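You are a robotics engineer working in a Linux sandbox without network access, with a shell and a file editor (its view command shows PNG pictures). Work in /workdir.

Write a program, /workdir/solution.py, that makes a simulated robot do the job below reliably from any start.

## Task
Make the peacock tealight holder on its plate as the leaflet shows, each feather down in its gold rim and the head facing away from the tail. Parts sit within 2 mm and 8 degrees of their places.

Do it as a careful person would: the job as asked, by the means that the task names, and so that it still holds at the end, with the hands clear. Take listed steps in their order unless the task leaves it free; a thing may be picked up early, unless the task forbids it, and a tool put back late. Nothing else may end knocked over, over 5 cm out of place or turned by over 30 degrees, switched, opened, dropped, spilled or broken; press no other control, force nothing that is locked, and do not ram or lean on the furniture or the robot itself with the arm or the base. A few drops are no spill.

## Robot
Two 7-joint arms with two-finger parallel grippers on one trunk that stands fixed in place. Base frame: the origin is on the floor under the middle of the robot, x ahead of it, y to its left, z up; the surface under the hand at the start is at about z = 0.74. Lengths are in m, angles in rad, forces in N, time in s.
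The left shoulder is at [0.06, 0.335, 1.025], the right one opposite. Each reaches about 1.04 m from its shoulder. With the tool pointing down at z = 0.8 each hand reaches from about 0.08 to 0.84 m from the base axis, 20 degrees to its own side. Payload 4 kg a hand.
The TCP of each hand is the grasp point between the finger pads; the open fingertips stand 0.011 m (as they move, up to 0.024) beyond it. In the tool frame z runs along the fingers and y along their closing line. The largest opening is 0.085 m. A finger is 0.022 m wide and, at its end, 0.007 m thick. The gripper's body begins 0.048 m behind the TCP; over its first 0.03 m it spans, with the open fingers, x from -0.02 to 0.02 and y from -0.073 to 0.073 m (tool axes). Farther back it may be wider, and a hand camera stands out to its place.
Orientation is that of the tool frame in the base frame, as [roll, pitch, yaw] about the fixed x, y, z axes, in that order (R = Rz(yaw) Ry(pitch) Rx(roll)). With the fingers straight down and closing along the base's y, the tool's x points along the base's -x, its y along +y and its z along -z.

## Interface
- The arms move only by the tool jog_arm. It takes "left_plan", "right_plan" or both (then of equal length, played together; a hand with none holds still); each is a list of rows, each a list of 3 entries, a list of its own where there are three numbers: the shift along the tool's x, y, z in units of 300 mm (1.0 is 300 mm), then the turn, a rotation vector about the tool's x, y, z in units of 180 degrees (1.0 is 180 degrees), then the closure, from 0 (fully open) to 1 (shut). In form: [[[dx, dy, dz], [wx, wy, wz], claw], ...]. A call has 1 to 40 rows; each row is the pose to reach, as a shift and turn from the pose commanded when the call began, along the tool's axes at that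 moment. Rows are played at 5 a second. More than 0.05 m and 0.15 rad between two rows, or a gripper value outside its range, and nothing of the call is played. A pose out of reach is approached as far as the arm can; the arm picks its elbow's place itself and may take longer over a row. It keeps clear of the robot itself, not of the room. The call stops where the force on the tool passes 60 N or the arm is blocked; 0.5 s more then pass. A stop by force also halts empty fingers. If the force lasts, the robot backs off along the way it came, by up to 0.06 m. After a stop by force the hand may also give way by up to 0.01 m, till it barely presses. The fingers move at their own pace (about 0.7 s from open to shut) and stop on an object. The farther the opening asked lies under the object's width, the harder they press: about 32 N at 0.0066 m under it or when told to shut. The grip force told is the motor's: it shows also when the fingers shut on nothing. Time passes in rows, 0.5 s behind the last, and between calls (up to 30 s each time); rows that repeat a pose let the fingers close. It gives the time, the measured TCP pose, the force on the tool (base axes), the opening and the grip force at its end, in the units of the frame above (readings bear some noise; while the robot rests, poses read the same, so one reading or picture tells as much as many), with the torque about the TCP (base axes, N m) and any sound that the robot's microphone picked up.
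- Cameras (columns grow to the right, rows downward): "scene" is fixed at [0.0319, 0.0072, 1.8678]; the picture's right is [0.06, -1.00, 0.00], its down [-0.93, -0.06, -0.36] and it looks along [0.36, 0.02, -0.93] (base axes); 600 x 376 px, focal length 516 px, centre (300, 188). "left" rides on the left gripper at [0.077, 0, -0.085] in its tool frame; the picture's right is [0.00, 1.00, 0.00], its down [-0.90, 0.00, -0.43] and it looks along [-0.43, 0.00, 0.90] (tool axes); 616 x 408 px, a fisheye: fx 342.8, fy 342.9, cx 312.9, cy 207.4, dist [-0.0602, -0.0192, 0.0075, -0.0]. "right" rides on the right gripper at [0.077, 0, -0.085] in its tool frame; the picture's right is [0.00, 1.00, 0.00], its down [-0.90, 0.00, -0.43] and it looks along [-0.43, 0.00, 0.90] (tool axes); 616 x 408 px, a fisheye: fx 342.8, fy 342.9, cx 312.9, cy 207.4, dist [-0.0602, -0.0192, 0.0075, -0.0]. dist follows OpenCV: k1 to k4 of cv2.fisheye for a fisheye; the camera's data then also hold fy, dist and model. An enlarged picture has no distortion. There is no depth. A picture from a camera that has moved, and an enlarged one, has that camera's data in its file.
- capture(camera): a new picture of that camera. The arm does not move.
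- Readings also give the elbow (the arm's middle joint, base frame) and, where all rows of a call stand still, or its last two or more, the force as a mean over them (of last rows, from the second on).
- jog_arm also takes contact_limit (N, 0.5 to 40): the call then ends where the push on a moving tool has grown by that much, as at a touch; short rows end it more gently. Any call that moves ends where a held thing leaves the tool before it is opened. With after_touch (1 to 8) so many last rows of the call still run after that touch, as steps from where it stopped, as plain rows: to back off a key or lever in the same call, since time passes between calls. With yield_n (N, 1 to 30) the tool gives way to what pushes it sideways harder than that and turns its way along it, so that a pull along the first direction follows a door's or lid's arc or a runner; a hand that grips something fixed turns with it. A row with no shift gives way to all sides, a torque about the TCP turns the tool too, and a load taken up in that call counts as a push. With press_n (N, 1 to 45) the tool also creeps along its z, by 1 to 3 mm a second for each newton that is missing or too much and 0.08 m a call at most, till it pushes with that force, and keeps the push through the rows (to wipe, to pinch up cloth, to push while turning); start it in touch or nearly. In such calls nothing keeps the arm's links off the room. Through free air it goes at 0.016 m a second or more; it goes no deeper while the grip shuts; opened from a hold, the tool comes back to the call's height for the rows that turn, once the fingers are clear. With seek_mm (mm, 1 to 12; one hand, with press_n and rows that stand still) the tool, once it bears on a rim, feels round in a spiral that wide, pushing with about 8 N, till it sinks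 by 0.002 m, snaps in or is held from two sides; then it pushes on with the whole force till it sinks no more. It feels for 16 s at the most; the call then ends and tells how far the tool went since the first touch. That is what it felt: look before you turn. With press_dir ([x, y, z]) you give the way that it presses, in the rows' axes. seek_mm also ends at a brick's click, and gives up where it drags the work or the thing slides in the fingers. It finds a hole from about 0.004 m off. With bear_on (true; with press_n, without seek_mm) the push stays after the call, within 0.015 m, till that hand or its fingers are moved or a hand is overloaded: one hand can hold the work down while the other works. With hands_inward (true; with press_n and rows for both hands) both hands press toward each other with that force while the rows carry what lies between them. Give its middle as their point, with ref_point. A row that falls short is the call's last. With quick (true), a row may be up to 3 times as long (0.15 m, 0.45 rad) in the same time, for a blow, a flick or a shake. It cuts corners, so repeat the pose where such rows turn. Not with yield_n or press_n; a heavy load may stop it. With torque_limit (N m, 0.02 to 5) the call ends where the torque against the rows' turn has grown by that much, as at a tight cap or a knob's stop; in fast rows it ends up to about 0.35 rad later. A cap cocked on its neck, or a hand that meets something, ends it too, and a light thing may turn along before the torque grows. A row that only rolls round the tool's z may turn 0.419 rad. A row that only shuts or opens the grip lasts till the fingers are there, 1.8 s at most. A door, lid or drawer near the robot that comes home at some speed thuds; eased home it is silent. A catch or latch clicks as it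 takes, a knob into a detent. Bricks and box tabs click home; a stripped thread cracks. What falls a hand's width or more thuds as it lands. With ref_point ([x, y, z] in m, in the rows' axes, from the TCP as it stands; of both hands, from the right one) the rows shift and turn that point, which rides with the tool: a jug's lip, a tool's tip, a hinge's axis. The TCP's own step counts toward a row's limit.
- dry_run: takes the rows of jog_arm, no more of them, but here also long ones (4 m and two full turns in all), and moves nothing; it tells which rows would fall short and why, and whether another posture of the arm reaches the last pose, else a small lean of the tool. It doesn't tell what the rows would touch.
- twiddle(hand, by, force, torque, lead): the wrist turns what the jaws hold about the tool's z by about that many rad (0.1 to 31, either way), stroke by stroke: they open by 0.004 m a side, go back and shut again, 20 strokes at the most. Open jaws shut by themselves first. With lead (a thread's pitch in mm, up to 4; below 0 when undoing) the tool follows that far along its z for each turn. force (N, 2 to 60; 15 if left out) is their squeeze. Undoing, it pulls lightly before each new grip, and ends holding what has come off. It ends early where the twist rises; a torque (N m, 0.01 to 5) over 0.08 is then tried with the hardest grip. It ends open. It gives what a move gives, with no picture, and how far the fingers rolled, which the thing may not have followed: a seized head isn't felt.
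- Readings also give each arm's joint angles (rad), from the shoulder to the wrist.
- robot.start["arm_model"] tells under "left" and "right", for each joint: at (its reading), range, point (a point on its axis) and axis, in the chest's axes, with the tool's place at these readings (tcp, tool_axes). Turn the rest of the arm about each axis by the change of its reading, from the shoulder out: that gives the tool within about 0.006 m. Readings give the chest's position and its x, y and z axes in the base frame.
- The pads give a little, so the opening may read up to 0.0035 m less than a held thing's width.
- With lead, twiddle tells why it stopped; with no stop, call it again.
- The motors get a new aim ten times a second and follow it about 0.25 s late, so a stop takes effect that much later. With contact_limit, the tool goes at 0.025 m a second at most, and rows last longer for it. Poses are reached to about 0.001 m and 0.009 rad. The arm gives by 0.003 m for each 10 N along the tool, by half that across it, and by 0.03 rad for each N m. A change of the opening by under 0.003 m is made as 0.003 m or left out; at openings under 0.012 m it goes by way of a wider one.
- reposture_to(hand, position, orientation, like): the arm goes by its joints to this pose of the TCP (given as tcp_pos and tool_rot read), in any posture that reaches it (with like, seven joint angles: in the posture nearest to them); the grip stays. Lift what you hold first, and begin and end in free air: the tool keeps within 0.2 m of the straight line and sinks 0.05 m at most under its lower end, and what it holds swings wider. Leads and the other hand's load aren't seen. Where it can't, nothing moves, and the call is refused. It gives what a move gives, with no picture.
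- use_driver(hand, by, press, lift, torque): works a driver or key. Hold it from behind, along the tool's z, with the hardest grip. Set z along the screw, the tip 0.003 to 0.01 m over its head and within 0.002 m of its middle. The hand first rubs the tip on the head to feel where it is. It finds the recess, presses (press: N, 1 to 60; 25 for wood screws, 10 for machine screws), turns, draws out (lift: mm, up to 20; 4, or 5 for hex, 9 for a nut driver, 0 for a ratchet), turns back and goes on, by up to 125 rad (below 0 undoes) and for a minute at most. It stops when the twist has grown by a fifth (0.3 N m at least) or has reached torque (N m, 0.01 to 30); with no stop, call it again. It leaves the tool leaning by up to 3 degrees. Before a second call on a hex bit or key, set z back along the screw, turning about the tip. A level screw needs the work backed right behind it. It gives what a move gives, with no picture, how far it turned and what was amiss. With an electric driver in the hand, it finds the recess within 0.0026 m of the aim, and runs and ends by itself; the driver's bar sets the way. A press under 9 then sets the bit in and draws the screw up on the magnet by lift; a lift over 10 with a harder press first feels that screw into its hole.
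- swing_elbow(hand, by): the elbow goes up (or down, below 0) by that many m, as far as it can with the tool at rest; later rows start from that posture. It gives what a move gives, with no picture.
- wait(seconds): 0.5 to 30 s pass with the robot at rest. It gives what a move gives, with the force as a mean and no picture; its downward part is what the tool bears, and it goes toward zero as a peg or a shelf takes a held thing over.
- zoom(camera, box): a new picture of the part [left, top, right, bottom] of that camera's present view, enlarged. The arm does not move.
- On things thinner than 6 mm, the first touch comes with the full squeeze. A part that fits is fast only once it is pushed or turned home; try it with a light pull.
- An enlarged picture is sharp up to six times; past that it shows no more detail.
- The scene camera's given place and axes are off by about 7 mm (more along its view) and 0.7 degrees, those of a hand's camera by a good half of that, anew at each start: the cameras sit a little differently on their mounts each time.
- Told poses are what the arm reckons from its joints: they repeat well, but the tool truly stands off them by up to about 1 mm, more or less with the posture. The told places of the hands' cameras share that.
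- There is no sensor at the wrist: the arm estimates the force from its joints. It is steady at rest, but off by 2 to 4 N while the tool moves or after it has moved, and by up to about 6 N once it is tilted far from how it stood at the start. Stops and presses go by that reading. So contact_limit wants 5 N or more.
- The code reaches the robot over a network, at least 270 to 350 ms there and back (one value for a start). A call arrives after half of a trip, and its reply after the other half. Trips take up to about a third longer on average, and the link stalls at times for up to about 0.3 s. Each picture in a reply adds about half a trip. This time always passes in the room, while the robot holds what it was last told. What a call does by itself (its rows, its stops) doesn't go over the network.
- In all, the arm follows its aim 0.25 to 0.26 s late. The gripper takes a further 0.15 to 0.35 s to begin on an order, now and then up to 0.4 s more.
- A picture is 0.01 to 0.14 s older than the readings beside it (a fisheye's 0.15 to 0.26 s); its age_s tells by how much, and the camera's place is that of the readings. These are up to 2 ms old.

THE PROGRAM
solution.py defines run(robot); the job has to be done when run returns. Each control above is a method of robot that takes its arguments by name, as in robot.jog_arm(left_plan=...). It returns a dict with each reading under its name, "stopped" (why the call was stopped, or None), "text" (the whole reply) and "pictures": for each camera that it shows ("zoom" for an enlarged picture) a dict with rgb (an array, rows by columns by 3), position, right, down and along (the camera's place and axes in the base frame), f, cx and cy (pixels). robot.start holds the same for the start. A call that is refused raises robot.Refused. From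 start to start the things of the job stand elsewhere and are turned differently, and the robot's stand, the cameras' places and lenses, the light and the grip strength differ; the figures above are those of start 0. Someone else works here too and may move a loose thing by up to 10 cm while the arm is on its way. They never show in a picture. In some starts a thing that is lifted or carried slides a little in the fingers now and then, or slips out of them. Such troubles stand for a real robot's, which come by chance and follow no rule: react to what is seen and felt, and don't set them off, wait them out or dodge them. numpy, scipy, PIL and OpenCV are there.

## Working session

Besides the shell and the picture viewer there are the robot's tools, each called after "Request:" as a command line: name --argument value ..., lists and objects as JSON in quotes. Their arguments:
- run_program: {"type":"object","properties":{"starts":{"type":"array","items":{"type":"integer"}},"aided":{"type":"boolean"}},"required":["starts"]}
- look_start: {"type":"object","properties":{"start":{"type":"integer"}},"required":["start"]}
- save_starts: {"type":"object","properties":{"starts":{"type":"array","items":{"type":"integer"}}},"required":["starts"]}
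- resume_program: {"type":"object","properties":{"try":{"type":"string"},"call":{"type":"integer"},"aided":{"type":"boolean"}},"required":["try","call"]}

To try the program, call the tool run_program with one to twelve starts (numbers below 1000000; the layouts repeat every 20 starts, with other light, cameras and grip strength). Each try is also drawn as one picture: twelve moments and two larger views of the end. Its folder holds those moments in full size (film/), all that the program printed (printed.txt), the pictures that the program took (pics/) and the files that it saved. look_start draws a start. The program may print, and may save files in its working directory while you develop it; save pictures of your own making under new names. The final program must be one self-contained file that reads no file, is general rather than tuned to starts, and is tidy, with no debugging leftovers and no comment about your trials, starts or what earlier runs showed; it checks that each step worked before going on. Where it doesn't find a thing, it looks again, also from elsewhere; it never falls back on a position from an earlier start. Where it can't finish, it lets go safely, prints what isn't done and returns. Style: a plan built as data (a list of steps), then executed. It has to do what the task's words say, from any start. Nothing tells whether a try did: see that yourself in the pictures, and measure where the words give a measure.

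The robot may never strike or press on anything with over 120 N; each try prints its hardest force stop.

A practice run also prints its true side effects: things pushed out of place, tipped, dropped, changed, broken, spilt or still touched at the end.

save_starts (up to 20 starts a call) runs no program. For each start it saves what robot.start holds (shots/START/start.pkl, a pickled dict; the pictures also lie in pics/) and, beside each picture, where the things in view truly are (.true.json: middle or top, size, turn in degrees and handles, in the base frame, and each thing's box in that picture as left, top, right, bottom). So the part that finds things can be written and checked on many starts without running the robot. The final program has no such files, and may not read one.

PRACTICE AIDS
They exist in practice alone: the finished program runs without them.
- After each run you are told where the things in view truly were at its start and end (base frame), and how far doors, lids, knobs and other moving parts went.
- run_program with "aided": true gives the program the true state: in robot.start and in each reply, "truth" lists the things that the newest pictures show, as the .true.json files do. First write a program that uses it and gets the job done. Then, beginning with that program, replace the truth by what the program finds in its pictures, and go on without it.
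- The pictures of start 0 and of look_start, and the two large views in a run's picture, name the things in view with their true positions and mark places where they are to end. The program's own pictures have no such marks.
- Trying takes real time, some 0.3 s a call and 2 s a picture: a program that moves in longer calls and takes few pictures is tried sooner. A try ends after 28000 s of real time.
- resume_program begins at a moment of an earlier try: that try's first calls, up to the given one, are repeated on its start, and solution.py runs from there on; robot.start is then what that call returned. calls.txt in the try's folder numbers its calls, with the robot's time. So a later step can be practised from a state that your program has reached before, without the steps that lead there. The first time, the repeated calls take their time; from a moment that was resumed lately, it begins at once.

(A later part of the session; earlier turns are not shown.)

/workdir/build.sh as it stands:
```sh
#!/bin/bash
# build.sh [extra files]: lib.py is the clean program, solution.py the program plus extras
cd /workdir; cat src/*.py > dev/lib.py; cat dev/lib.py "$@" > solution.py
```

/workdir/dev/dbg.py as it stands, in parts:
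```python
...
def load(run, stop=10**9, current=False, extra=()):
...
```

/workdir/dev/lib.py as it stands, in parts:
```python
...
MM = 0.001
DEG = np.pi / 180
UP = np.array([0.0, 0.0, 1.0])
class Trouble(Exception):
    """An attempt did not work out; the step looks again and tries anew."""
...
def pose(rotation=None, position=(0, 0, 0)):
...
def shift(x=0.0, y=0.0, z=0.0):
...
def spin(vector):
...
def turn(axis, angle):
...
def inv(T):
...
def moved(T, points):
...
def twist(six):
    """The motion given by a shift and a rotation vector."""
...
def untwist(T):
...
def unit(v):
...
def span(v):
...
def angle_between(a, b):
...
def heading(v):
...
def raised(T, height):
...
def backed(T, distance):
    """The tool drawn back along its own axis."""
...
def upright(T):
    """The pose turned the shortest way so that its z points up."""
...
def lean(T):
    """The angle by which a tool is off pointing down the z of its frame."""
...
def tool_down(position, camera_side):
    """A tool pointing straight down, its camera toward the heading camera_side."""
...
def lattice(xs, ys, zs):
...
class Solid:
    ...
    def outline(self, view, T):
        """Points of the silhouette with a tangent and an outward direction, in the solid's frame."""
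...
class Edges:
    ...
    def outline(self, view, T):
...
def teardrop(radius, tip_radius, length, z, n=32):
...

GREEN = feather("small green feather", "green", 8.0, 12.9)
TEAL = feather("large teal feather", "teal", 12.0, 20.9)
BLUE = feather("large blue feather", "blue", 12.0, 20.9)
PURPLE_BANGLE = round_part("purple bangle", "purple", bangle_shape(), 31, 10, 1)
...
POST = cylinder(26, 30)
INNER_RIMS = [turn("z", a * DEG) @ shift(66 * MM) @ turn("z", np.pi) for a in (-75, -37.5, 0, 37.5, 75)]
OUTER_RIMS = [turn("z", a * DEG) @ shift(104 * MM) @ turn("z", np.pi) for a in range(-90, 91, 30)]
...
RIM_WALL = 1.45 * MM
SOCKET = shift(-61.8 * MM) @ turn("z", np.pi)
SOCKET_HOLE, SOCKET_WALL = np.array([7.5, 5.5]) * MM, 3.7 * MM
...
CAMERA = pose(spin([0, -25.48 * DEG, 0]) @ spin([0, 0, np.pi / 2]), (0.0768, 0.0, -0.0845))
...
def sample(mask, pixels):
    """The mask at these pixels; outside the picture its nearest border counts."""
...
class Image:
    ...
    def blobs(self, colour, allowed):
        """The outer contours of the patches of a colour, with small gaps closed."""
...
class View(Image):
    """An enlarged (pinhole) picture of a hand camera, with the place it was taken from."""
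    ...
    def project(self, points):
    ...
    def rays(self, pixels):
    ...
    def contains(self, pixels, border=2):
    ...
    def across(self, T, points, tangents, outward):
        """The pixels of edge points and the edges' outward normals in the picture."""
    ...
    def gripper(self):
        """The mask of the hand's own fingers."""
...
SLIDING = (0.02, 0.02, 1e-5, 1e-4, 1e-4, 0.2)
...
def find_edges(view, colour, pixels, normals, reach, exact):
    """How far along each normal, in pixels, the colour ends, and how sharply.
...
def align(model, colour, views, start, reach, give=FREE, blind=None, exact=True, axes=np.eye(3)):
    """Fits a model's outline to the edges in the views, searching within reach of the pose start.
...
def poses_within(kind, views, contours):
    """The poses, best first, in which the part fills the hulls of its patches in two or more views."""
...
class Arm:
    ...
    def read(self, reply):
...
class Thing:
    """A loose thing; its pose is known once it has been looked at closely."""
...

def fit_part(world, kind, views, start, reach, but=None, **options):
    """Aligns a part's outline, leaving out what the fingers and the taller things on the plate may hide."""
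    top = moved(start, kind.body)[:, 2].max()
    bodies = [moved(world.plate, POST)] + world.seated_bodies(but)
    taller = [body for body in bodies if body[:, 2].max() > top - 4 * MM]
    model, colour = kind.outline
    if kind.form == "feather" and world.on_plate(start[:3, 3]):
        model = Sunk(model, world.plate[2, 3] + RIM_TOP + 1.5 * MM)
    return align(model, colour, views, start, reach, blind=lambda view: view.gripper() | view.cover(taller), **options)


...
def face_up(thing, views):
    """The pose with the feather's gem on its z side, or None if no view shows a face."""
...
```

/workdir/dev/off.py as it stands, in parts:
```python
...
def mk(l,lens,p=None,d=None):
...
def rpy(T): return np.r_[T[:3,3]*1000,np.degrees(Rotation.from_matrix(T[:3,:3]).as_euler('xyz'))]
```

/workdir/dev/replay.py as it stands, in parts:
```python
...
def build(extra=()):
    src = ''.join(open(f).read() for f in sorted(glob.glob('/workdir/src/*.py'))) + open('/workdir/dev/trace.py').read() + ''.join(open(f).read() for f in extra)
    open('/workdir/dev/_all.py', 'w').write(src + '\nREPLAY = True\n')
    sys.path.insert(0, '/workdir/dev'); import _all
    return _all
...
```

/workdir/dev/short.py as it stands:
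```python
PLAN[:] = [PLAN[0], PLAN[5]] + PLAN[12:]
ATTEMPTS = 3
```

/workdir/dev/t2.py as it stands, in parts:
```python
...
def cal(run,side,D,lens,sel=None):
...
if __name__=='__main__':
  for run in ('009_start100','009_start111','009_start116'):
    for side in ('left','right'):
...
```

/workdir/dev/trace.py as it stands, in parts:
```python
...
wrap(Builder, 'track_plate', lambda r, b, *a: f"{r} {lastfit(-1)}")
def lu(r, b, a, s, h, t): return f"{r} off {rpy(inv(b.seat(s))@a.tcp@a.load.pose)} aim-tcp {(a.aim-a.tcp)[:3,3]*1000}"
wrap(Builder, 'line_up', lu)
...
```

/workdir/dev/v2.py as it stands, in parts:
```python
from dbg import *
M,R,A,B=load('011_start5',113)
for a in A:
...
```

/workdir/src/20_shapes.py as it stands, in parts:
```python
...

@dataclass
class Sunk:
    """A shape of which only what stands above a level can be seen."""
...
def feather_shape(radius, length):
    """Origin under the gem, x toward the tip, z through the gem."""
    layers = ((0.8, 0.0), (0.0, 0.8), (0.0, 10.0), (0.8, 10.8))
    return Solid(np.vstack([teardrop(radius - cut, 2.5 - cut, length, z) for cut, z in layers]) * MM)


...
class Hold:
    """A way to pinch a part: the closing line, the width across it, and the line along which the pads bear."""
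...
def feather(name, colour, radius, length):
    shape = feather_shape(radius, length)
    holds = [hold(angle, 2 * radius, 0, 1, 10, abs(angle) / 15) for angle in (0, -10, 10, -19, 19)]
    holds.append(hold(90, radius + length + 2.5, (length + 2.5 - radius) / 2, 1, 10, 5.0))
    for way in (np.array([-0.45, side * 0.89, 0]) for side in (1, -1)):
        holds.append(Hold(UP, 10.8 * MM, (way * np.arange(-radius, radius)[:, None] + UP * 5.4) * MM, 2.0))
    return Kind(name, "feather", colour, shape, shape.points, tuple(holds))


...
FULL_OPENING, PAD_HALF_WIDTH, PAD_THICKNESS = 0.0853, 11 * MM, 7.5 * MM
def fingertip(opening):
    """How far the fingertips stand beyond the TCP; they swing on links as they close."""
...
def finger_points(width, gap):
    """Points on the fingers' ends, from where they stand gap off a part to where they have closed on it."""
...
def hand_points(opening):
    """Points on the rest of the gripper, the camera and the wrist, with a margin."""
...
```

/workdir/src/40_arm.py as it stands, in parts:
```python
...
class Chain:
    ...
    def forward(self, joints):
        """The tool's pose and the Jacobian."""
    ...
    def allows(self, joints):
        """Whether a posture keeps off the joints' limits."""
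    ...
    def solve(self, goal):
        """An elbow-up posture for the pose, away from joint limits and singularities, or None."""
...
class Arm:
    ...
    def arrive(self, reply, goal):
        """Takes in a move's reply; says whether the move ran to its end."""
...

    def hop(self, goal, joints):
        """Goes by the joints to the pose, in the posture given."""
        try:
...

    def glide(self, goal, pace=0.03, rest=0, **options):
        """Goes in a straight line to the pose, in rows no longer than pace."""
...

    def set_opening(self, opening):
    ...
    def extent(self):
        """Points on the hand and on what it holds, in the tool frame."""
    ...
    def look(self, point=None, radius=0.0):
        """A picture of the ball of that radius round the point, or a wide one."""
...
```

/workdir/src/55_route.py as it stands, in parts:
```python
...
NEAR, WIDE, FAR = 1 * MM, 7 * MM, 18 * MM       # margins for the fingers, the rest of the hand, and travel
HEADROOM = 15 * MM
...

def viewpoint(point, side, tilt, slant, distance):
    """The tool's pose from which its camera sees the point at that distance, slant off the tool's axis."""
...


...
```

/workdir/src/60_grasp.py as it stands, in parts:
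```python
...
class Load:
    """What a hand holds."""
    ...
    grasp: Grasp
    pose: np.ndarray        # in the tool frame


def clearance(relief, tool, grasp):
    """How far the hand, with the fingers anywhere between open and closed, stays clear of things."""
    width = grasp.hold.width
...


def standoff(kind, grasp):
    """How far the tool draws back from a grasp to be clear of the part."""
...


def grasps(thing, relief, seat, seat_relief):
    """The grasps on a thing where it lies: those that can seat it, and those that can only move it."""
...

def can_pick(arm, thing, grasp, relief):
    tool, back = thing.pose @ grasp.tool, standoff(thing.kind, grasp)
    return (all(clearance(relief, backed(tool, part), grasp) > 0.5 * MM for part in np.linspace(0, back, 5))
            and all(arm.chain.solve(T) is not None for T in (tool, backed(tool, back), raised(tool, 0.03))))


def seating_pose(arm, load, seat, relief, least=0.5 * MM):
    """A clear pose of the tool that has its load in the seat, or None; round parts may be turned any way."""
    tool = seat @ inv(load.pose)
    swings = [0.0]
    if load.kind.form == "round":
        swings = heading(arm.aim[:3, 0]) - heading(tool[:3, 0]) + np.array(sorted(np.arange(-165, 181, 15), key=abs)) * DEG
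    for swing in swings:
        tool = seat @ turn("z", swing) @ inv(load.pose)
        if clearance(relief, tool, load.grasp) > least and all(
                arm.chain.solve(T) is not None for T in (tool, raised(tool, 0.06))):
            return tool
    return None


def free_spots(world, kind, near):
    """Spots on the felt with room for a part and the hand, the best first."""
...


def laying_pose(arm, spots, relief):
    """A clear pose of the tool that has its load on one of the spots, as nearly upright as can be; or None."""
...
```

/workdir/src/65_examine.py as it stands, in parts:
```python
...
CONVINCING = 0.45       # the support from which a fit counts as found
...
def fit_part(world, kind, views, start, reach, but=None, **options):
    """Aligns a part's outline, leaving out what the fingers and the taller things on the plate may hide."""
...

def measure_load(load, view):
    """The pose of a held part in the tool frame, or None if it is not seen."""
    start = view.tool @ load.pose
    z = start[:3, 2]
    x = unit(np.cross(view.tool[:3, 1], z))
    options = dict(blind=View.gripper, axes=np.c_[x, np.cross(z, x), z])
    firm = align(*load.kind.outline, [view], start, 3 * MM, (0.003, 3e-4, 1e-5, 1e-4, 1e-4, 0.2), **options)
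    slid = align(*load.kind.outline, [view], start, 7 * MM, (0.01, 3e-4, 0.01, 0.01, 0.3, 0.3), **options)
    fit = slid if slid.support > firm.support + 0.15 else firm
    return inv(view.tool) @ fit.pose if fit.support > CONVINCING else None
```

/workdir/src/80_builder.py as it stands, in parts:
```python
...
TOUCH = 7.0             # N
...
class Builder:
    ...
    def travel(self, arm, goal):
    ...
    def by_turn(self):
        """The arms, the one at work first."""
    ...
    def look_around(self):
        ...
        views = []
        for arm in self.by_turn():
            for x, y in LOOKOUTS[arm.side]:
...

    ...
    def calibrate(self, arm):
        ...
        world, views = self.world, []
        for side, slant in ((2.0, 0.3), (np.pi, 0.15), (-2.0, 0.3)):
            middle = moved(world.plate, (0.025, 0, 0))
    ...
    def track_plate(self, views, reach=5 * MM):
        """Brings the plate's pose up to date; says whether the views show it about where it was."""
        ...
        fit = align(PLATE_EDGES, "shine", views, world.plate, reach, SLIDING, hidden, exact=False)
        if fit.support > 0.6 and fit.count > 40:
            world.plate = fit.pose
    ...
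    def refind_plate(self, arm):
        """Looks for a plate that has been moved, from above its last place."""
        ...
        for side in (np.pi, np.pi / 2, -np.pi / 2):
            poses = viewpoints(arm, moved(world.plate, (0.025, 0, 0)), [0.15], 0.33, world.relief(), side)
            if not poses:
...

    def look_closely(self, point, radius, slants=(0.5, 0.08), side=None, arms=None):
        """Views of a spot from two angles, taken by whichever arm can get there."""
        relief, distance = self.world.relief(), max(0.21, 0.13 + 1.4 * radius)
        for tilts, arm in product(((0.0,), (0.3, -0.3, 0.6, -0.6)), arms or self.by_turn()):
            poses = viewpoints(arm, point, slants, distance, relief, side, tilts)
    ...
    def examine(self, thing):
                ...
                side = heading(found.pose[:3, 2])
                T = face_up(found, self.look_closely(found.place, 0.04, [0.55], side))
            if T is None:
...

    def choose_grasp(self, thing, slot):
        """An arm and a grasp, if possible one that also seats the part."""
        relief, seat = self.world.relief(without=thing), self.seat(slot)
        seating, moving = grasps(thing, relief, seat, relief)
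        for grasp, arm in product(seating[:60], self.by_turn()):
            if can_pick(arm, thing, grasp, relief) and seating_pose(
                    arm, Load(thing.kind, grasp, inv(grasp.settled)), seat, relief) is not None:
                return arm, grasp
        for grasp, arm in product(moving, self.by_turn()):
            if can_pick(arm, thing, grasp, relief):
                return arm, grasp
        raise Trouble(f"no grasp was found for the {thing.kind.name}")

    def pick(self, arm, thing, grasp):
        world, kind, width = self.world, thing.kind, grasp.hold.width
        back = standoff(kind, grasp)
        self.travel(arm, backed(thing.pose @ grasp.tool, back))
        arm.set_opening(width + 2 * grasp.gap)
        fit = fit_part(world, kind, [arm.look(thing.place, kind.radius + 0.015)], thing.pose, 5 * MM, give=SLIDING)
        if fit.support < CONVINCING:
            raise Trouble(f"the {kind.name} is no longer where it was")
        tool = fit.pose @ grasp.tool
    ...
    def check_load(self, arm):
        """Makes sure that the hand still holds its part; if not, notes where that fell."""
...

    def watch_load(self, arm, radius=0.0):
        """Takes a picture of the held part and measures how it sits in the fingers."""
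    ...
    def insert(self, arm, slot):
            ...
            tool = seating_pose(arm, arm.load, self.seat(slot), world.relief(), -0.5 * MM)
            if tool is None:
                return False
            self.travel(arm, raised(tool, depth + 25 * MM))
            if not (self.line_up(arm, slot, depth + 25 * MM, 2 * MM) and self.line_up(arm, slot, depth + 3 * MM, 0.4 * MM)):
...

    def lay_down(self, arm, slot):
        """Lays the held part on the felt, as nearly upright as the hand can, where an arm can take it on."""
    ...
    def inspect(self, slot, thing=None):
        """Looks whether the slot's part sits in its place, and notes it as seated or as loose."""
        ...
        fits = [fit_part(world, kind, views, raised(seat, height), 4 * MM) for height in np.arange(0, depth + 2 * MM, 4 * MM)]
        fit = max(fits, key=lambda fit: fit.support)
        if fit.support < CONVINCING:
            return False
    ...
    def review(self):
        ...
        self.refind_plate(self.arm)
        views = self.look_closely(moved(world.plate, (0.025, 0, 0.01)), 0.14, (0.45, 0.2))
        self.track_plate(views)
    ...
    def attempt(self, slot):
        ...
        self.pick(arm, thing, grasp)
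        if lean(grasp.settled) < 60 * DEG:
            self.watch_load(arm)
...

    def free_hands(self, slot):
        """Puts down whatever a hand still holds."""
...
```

View /workdir/pics/m.png

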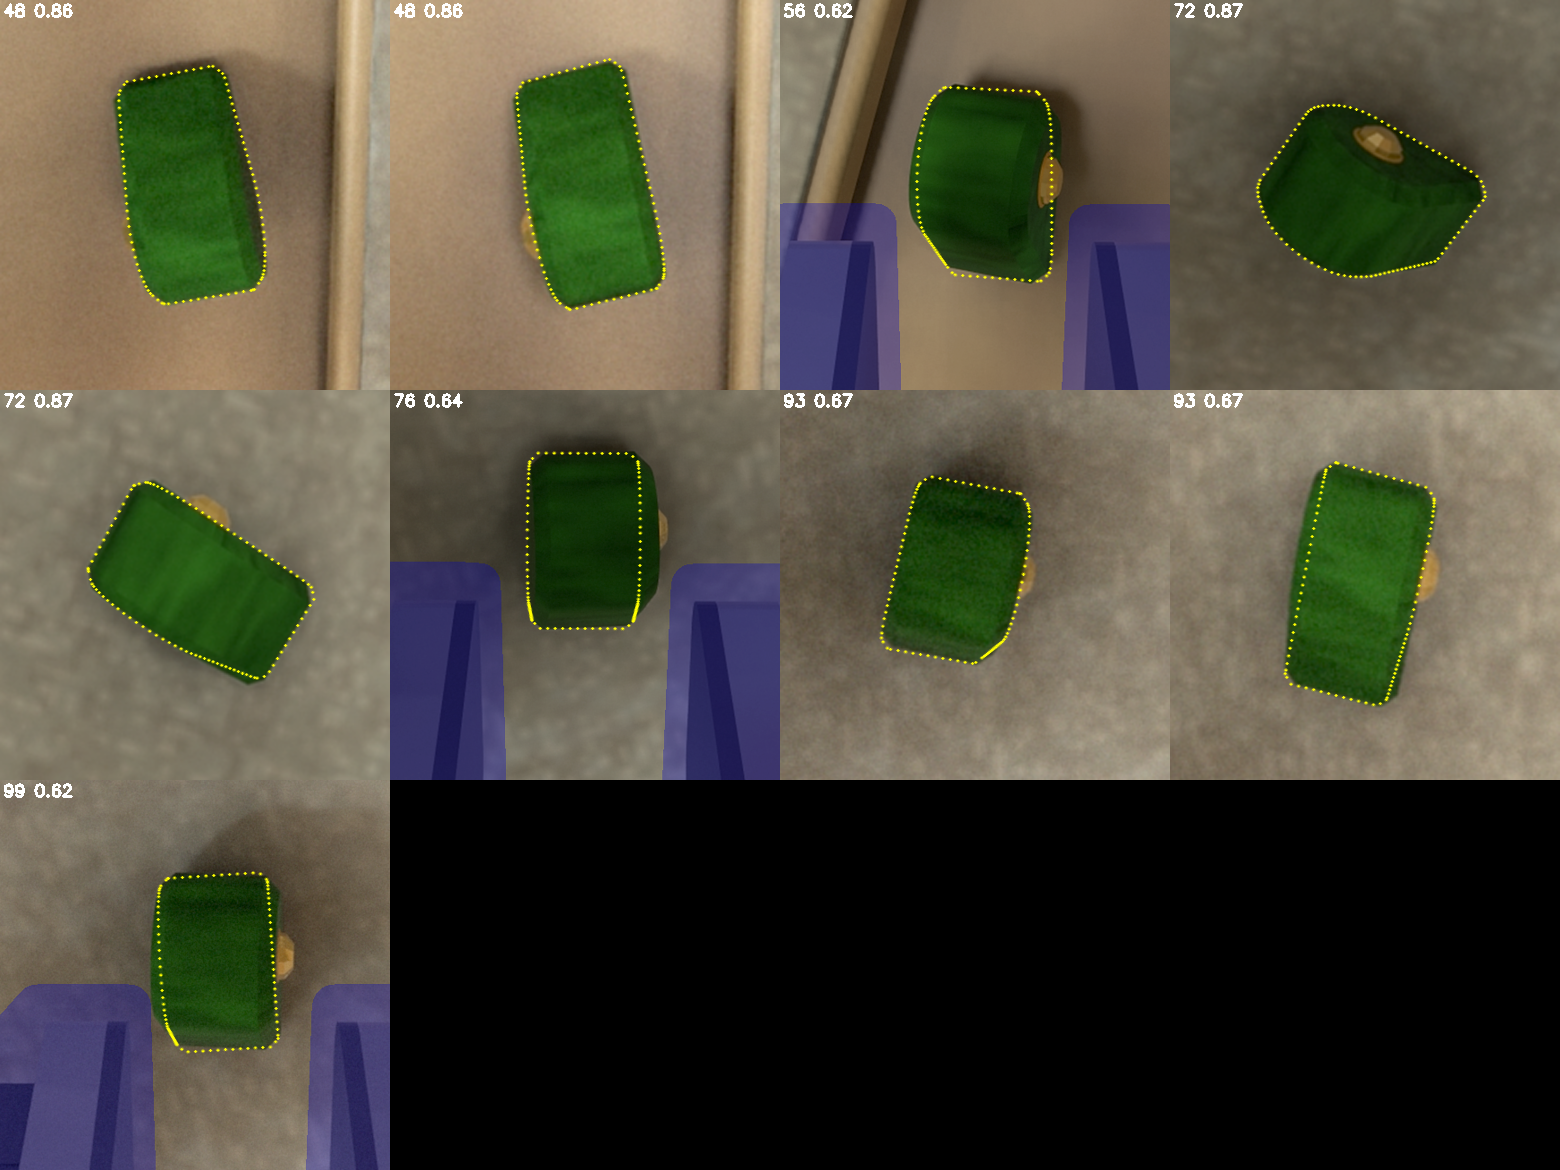

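```bash
cd /workdir && python - <<'E'
def sub(path, a, b, n=1):
    s=open(path).read(); assert s.count(a)>=1,(path,a); open(path,'w').write(s.replace(a,b) if n==0 else s.replace(a,b,n))
p='/workdir/src/20_shapes.py'
sub(p,'(-75, -37.5, 0, 37.5, 75)','(-76, -38, 0, 38, 76)')
sub(p,'shift(-61.8 * MM)','shift(-62 * MM)')
E
./build.sh; cat > dev/t11.py <<'E'
from dbg import *
import t2, lib
from lib import *
np.set_printoptions(suppress=True,linewidth=200,precision=2)
groups={'small':[],'large':[]}
def planes(kind,views,T,masks):
    N=[];L=[]
    for v,m in zip(views,masks):
        o=kind.shape.outline(v,T); px,ac=v.across(T,*o); ok=v.contains(px,5)&~sample(m,px); px,ac=px[ok],ac[ok]
        off,sh=find_edges(v,kind.colour,px,ac,1.3*MM/v.cell,False); px=px+ac*off[:,None]
        off,sh=find_edges(v,kind.colour,px,ac,max(.4*MM/v.cell,2),True); e=(px+ac*off[:,None]); 
        pl=unit(np.cross(v.rays(e),v.rays(e+ac[:,::-1]*(1,-1)))); pl*=np.sign(((v.rays(e+ac)-v.rays(e))*pl).sum(1))[:,None]
        pl=pl[sh>.3]; N.append(pl); L.append(pl@v.eye)
    return np.vstack(N),np.concatenate(L)
def add(kind,views,T,masks):
    t=Thing(kind,T[:3,3],T); U=face_up(t,views)
    if U is None: return
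    groups['small' if kind is GREEN else 'large'].append((U,*planes(kind,views,U,masks)))
for run in ('011_start5','011_start1'):
    M,R,A,B=load(run,142); seen={}
    for a in A:
        if a['who']=='fit_part' and len(a['views'])==2 and a['colour']=='green' and not isinstance(a['model'],M.Sunk):
            if a['call'] not in seen or a['fit'].support>seen[a['call']]['fit'].support: seen[a['call']]=a
    for a in seen.values(): add(GREEN,a['views'],a['fit'].pose,a['masks'])
NAME={'small green feather':GREEN,'large teal feather':TEAL,'large blue feather':BLUE}
for run in ('009_start100','009_start111'):
    D,lens=t2.load(run)
    for side in lens: t2.cal(run,side,D,lens)
    G={}
    for l in D['log']:
        if l['tag']=='part' and l['thing']['name'] in NAME: G.setdefault((l['thing']['name'],tuple(l['thing']['centre'])),[]).append(t2.mk(l,lens,l['thing']['centre']))
    for (n,c),V in G.items():
        if len(V)<2: continue
        k=NAME[n]; B=[min(v.blobs(k.colour,~v.gripper()),key=lambda b:span(b.mean(0)-v.project(np.array(c)))-len(b)*.1) for v in V]
        f=max([align(*k.outline,V,T,3*MM,blind=View.gripper) for a,T in poses_within(k,V,B)[:3]],key=lambda f:f.support)
        add(k,V,f.pose,[v.gripper() for v in V])
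pickle.dump(groups,open('groups.pkl','wb'))
E
cat > dev/t12.py <<'E'
from off import *
groups=pickle.load(open('groups.pkl','rb'))
def shape(p):
    R,r,L,H,ct,ht,cb,hb=p
    return np.vstack([teardrop(R-c,max(r-c,.1),L,z,n=64) for c,z in((cb,0),(0,hb),(0,H-ht),(ct,H))])*MM
for name,p0 in (('small',[8,2.5,12.9,12,1.5,1.5,.5,.5]),('large',[12,2.5,20.9,12,1.5,1.5,.5,.5])):
    G=groups[name]; p0=np.array(p0,float)
    def res(x):
        S=shape(x[:8]); out=[(x[:8]-p0)*.3]
        for i,(T,N,L) in enumerate(G):
            T=T@twist(x[8+6*i:14+6*i]*[MM,MM,MM,DEG,DEG,DEG]); out.append(((moved(T,S)@N.T).max(0)-L)/MM)
        return np.concatenate(out)
    s=least_squares(res,np.r_[p0,np.zeros(6*len(G))],loss='soft_l1',f_scale=.1,diff_step=None,max_nfev=40)
    print(name,len(G),s.x[:8],np.median(abs(s.fun)))
    for i,(T,N,L) in enumerate(G):
        T=T@twist(s.x[8+6*i:14+6*i]*[MM,MM,MM,DEG,DEG,DEG]); print('   ',rpy(T),round(moved(T,shape(s.x[:8]))[:,2].min()*1000,2))
E
cd dev && python t11.py >/dev/null && python t12.py
```

```text
small 3 [ 7.96  2.53 12.88 11.49  1.14  1.24  0.95  1.14] 0.03398951141715678
    [ 416.09 -265.83  757.43  -87.59   24.87 -104.06] 749.53
    [272.3  -67.23 752.43   0.24   0.54 159.91] 752.29
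    [ 310.63 -288.8   750.06   -0.83   -0.64    1.88] 749.93
large 4 [11.9   2.38 21.06 11.78  1.5   1.72  0.5   0.72] 0.03289453015187238
    [463.84 182.21 750.53   1.46   0.66 131.81] 750.21
    [ 341.57  412.69  739.34   -0.38   -0.27 -148.28] 739.25
    [283.01  60.67 744.23 -10.35 -21.63  25.68] 739.62
    [ 558.07  182.88  751.12   -0.04   -0.28 -111.19] 751.06
```

```bash
cd /workdir && cat > dev/ed.py <<'E'
def sub(path, a, b, n=1):
    path='/workdir/src/'+path
    s=open(path).read(); assert s.count(a)>=1,(path,a); open(path,'w').write(s.replace(a,b) if n==0 else s.replace(a,b,n))
def block(path, start, end, new):
    """replace from the line starting with `start` up to (not incl.) `end` (None: end of file)"""
    path='/workdir/src/'+path
    s=open(path).read(); i=s.index(start); j=len(s) if end is None else s.index(end,i+len(start)); open(path,'w').write(s[:i]+new+s[j:])
E
cd dev && python - <<'E'
from ed import *
sub('20_shapes.py','((0.8, 0.0), (0.0, 0.8), (0.0, 10.0), (0.8, 10.8))','((0.7, 0.0), (0.0, 0.9), (0.0, 10.3), (1.35, 11.8))')
sub('20_shapes.py','Hold(UP, 10.8 * MM, (way * np.arange(-radius, radius)[:, None] + UP * 5.4) * MM, 2.0)','Hold(UP, 12.5 * MM, (way * np.arange(-radius, radius)[:, None] + UP * 6) * MM, 2.0)')
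block('40_arm.py','    def hop(','    def glide(','''    def hop(self, goal, joints, splits=2):
        """Goes by the joints to the pose, in the posture given; a refused move is tried in halves."""
        try:
            reply = self.robot.reposture_to(
                hand=self.side, position=goal[:3, 3].tolist(), like=joints.tolist(),
                orientation=Rotation.from_matrix(goal[:3, :3]).as_euler("xyz").tolist())
        except self.robot.Refused as refusal:
            if not splits:
                raise Trouble(f"the {self.side} arm cannot go there: {refusal}") from None
            middle = (self.joints + joints) / 2
            return self.hop(self.chain.forward(middle)[0], middle, splits - 1) and self.hop(goal, joints, splits - 1)
        return self.arrive(reply, goal)

''')
block('55_route.py','def viewpoint(',None,'''def swings(step):
    """Turns about the vertical, the smallest first."""
    return np.array(sorted(range(step - 180, 181, step), key=abs)) * DEG


def handiest(arm, options):
    """Of lists of poses, the first in reach without a long turn of the wrist, else the first in reach, else None."""
    fallback = None
    for poses in options:
        posture = arm.chain.solve(poses[0])
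        if posture is not None and all(arm.chain.solve(T) is not None for T in poses[1:]):
            if abs(posture[6] - arm.joints[6]) < 2.2:
                return poses
            fallback = fallback or poses
    return fallback


def viewpoint(point, side, tilt, slant, distance):
    """The tool's pose from which its camera sees the point, slanting off the tool's axis toward its x and y."""
    rotation = (tool_down((0, 0, 0), side) @ turn("y", tilt))[:3, :3]
    return pose(rotation, point + rotation @ (distance * unit(np.r_[slant, -1.0]) - CAMERA[:3, 3]))


def viewpoints(arm, point, slants, distance, relief, side=None, tilts=(0.0, 0.3, -0.3, 0.6, -0.6)):
    """One clear pose for each slant, with the camera as near as may be to a side (or to where it is); else None."""
    points, wanted = arm.extent(), heading(arm.aim[:3, 0]) if side is None else side
    for tilt in tilts:
        options = ([viewpoint(point, wanted + swing, tilt, slant, distance) for slant in slants] for swing in swings(30))
        options = (poses for poses in options if all(relief.gap(moved(T, points), FAR) > HEADROOM for T in poses))
        poses = handiest(arm, options) if side is None else next(filter(None, (handiest(arm, [o]) for o in options)), None)
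        if poses:
            return poses
    return None


''')
block('60_grasp.py','def grasps(','def can_pick(','''def laid(held, limit):
    """The tool's turn that has its part as nearly upright as a lean within the limit allows."""
    back = unit(np.cross(held[:3, 2], -UP)) * max(lean(held) - limit, 0)
    return pose(spin(back) @ held[:3, :3])


def pinches(kind, hold, frame):
    """Where the tool, turned as the frame, may stand to bear on the hold without snagging; with each place's cost."""
    tips = lattice(np.arange(-6, 7, 3), (0,), np.arange(-8, 12.1, 1)) * MM
    line, body = (moved(inv(frame), points) - tips[:, None] for points in (hold.line, kind.body))
    bearing = ((np.abs(line[..., 0]) < PAD_HALF_WIDTH - 2 * MM) & (line[..., 2] < -0.4 * MM)).sum(1)
    room = np.where(body[..., 2] < -36 * MM, hold.width / 2 - 4 * MM, hold.width / 2 + 1.5 * MM)
    snags = (np.abs(body[..., 0]) < 22 * MM) & (body[..., 2] < 0) & (
        (np.abs(body[..., 1]) > room) | (body[..., 2] < -43 * MM - fingertip(hold.width)))
    costs = hold.cost + np.abs(tips[:, 0]) / (4 * MM) + 1.5 * np.maximum(6 - bearing, 0) - 0.3 * np.minimum(bearing, 9)
    usable = (bearing >= 4) & ~snags.any(1)
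    return tips[usable] - (0, 0, fingertip(hold.width)), costs[usable]


def tightness(gaps, least, ample):
    """What it costs to pass things so closely."""
    return np.where(gaps > least, 2 * np.maximum(ample - gaps, 0) / MM, np.inf)


def grasps(thing, seat, relief):
    """The grasps on a thing where it lies, cheapest first: those that can seat it, and those that can move it."""
    kind, seating, moving = thing.kind, [], []
    for hold, side, pitch in product(kind.holds, (1, -1), swings(10)):
        y = side * hold.axis
        z = spin(y * pitch) @ unit(hold.line[0] - hold.line[-1])
        frame = pose(np.c_[np.cross(y, z), y, z], hold.line.mean(0))
        if lean(thing.pose @ frame) > 66 * DEG:
            continue
        places, costs = pinches(kind, hold, frame)
        if not len(places):
            continue
        costs = costs + lean(thing.pose @ frame) / (30 * DEG)
        fingers = finger_points(hold.width, kind.gaps[-1]) + places[:, None]
        up = laid(frame, LAYING_LEANS[0])[2, :3]
        fall = (moved(inv(frame), kind.body) @ up).min() - (fingers @ up).min(1)
        uses = [(moving, lean(frame) / (30 * DEG) + max(lean(frame) - 45 * DEG, 0) / (2 * DEG) + tightness(-fall, -np.inf, 1 * MM))]
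        if lean(frame) < 52 * DEG:
            gaps = relief.gap(moved(seat @ frame, fingers), NEAR)
            uses.append((seating, lean(frame) / (8 * DEG) + tightness(gaps, 0.9 * MM, 1.5 * MM)))
        for (narrowing, gap), roll in product(enumerate(kind.gaps), np.array([0, 12, -12]) * DEG):
            rolled = frame @ turn("x", roll)
            gaps = relief.gap(moved(thing.pose @ rolled, finger_points(hold.width, gap) + places[:, None]), NEAR)
            picking = costs + 3 * narrowing + abs(roll) / (4 * DEG) + tightness(gaps, 0.8 * MM, 2.5 * MM)
            for found, extra in uses:
                best = (picking + extra).argmin()
                if np.isfinite(picking[best] + extra[best]):
                    place = shift(*places[best])
                    found.append(Grasp(hold, rolled @ place, frame @ place, gap, picking[best] + extra[best]))
    return [sorted(found, key=lambda grasp: grasp.cost) for found in (seating, moving)]


''')
sub('60_grasp.py','''@dataclass
class Grasp:''','''LAYING_LEANS = np.array([50, 43, 35, 20, 0]) * DEG      # how far the tool may lean to lay a part down


@dataclass
class Grasp:''')
block('60_grasp.py','def clearance(','def standoff(','''def clearance(relief, tool, width, gap):
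    """How far the hand, with the fingers anywhere between open and closed, stays clear of things."""
    return min(relief.gap(moved(tool, finger_points(width, gap)), NEAR),
               relief.gap(moved(tool, hand_points(width + 2 * gap)), WIDE) - 2 * MM)


''')
sub('60_grasp.py','clearance(relief, backed(tool, part), grasp) > 0.5 * MM for part in np.linspace(0, back, 5))','clearance(relief, backed(tool, part), grasp.hold.width, grasp.gap) > 0.5 * MM for part in np.linspace(0, back, 5))')
sub('60_grasp.py','''    pose: np.ndarray        # in the tool frame
''','''    pose: np.ndarray        # in the tool frame

    def clearance(self, relief, tool):
        return clearance(relief, tool, self.grasp.hold.width, self.kind.gaps[-1])
''')
block('60_grasp.py','def seating_pose(','def free_spots(','''def seating_pose(arm, load, seat, relief, least=0.5 * MM):
    """A clear pose of the tool that has its load in the seat, or None; round parts may be turned any way."""
    turns = [0.0]
    if load.kind.form == "round":
        turns = heading(arm.aim[:3, 0]) - heading((seat @ inv(load.pose))[:3, 0]) + swings(15)
    tools = (seat @ turn("z", angle) @ inv(load.pose) for angle in turns)
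    poses = handiest(arm, ([tool, raised(tool, 0.06)] for tool in tools if load.clearance(relief, tool) > least))
    return poses[0] if poses else None


''')
block('60_grasp.py','def laying_pose(',None,'''def drawn_aside(tool):
    """The tool moved level toward where it leans, from under a part that it has let go."""
    return pose(None, unit(-tool[:3, 2] * (1, 1, 0)) * 0.022) @ tool


def laying_pose(arm, spots, relief):
    """A clear pose of the tool that has its load on one of the spots, as nearly upright as can be; or None."""
    load, held = arm.load, inv(arm.load.pose)
    fingers = finger_points(load.grasp.hold.width, load.kind.gaps[-1])
    for limit, spot in product(np.unique(np.minimum(LAYING_LEANS, lean(held)))[::-1], spots):
        leaning = laid(held, limit)
        part = moved(leaning @ load.pose, load.kind.body)
        lowest = min(part[:, 2].min(), moved(leaning, fingers)[:, 2].min() - 0.7 * MM)
        leaning = shift(*-part.mean(0)[:2], -lowest) @ leaning
        tools = (shift(*spot) @ turn("z", angle) @ leaning
                 for angle in heading(arm.aim[:3, 0]) - heading(leaning[:3, 0]) + swings(30))
        options = ([tool, drawn_aside(tool), raised(tool, 0.04)] for tool in tools)
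        poses = handiest(arm, (poses for poses in options if all(load.clearance(relief, T) > 0.5 * MM for T in poses)))
        if poses:
            return poses[0]
    return None


''')
block('65_examine.py','def measure_load(',None,'''def measure_load(load, view):
    """The pose of a held part in the tool frame, or None if it is not seen."""
    start = view.tool @ load.pose
    z = start[:3, 2]
    x = unit(np.cross(view.tool[:3, 1], z))
    options = dict(blind=View.gripper, axes=np.c_[x, np.cross(z, x), z])
    firm = align(*load.kind.outline, [view], start, 3 * MM, (0.003, 3e-4, 1e-5, 1e-4, 1e-4, 0.2), **options)
    slid = align(*load.kind.outline, [view], start, 7 * MM, (0.01, 3e-4, 0.01, 0.01, 0.3, 0.3), **options)
    fit = slid if slid.support > firm.support + 0.3 else firm
    return inv(view.tool) @ fit.pose if fit.support > CONVINCING else None


''')
p='80_builder.py'
sub(p,'for side, slant in ((2.0, 0.3), (np.pi, 0.15), (-2.0, 0.3)):','for side, slant in ((2.0, (0.3, 0)), (np.pi, (0.15, 0)), (-2.0, (0.3, 0))):')
sub(p,'[0.15], 0.33','[(0.15, 0)], 0.33')
sub(p,'slants=(0.5, 0.08), side=None, arms=None','slants=((0.48, 0.26), (0.12, -0.26)), side=None')
sub(p,'arms or self.by_turn()','self.by_turn()')
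sub(p,'0.04, [0.55], side','0.04, [(0.6, 0)], side')
sub(p,'0.14, (0.45, 0.2))','0.14, ((0.4, 0.2), (0.2, -0.2)))')
block(p,'    def choose_grasp(','    def pick(','''    def choose_grasp(self, thing, slot):
        """An arm and a grasp, if possible one that also seats the part."""
        relief, seat, options = self.world.relief(without=thing), self.seat(slot), []
        seating, moving = grasps(thing, seat, relief)
        for candidates in (seating[:60], moving):
            for grasp, arm in product(candidates, self.arms):
                if options and grasp.cost > options[0][2].cost + 1:
                    break
                if not can_pick(arm, thing, grasp, relief):
                    continue
                tools = [thing.pose @ grasp.tool]
                if candidates is not moving:
                    tools.append(seating_pose(arm, Load(thing.kind, grasp, inv(grasp.settled)), seat, relief))
                if tools[-1] is not None:
                    wrist = [arm.joints[6]] + [arm.chain.solve(T)[6] for T in tools]
                    options.append((grasp.cost + 0.1 * np.abs(np.diff(wrist)).sum() + 0.5 * (arm is not self.arm), arm, grasp))
            if options:
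                return min(options, key=lambda option: option[0])[1:]
        raise Trouble(f"no grasp was found for the {thing.kind.name}")

''')
block(p,'    def watch_load(','    def lay_down(','''    def watch_load(self, arm):
        """Takes a picture round the held part and measures how it sits in the fingers."""
        load = arm.load
        view = arm.look(moved(arm.aim @ load.pose, load.kind.middle), 0.06)
        seen = measure_load(load, view)
        if seen is None:
            arm.glide(arm.aim)
            self.check_load(arm)
            raise Trouble(f"the {load.kind.name} has moved in the fingers")
        load.pose = seen
        return view

    # ---- putting down

    def line_up(self, arm, slot, height):
        """Brings the held part to a height over its seat; says whether the plate was seen where it should be."""
        for _ in range(6):
            view = self.watch_load(arm)
            if not self.track_plate([view]):
                return False
            part, seat = view.tool @ arm.load.pose, self.seat(slot)
            if slot.kind.form == "round":
                seat = pose(upright(part)[:3, :3], seat[:3, 3])
            goal = raised(seat, height)
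            off = untwist(inv(goal) @ part)
            if span(off[:2]) < 0.45 * MM and abs(off[2]) < 1.5 * MM and span(off[3:]) < 1.5 * DEG:
                break
            arm.glide(goal @ inv(part) @ arm.aim, pace=0.01, rest=1)
            self.check_load(arm)
        return True

    def insert(self, arm, slot):
        """Lowers the held part into its seat; says whether it got there."""
        world, depth = self.world, slot.entry - slot.seat[2, 3]
        for _ in range(4):
            tool = seating_pose(arm, arm.load, self.seat(slot), world.relief(), -0.5 * MM)
            if tool is None:
                return False
            self.travel(arm, raised(tool, depth + 25 * MM))
            if not self.line_up(arm, slot, depth + 3 * MM):
                arm.glide(raised(arm.aim, 0.04))
                self.refind_plate(arm)
                continue
            height = (arm.tcp @ arm.load.pose)[2, 3] - self.seat(slot)[2, 3]
            arm.glide(raised(arm.aim, -height - 0.3 * MM), pace=1.2 * MM, contact_limit=TOUCH)
            self.check_load(arm)
            if (arm.tcp @ arm.load.pose)[2, 3] - self.seat(slot)[2, 3] < max(1.5 * MM, depth - 6 * MM):
                return True
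            arm.glide(raised(arm.aim, 0.02), pace=0.005)
        return False

    def let_go(self, arm):
        """Opens the fingers a little and draws them clear; gives the part as a loose thing."""
        load, arm.load = arm.load, None
        T = arm.tcp @ load.pose
        arm.set_opening(load.grasp.hold.width + 2 * load.kind.gaps[-1])
        level = angle_between(T[:3, 2], UP) < 15 * DEG
        if not level:
            arm.glide(drawn_aside(arm.aim), pace=0.004)
        arm.glide(backed(arm.aim, standoff(load.kind, load.grasp)), pace=0.01)
        thing = Thing(load.kind, moved(T, load.kind.middle), T if level else None, sightings=2)
        self.world.things.append(thing)
        return thing

''')
sub(p,'''        fit = max(fits, key=lambda fit: fit.support)
        if fit.support < CONVINCING:''','''        level = fit_part(world, kind, views, seat, 3 * MM, give=SLIDING)
        fit = max(fits, key=lambda fit: fit.support)
        if fit.support < level.support + 0.15:
            fit = level
        if fit.support < CONVINCING:''')
block(p,'        if lean(grasp.settled) < 60','    def free_hands(','''        if not self.insert(arm, slot):
            self.lay_down(arm, slot)
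        elif not self.inspect(slot, self.let_go(arm)):
            raise Trouble("it does not sit right")

''')
sub(p,'''            if tool is None:
                return False
            self.travel(arm, raised(tool, depth''','''            if tool is None or lean(tool) > 55 * DEG:
                return False
            self.travel(arm, raised(tool, depth''')
sub(p,'fit.support > 0.6 and fit.count > 40','fit.support > 0.5 and fit.count > 40')
s=open('trace.py').read().replace('def lu(r, b, a, s, h, t)','def lu(r, b, a, s, h)'); open('trace.py','w').write(s)
E
cd .. && sed -i 's/ATTEMPTS = 3/ATTEMPTS = 4/' dev/short.py && ./build.sh dev/trace.py dev/short.py && python -c "import solution"
```

```text
(no output)
```

```bash
cd /workdir && sed -i 's/if tool is None or lean(tool) > 55 \* DEG:/if tool is None:/' src/80_builder.py && ./build.sh dev/trace.py dev/short.py && python -c "import solution"
```

```text
(no output)
```

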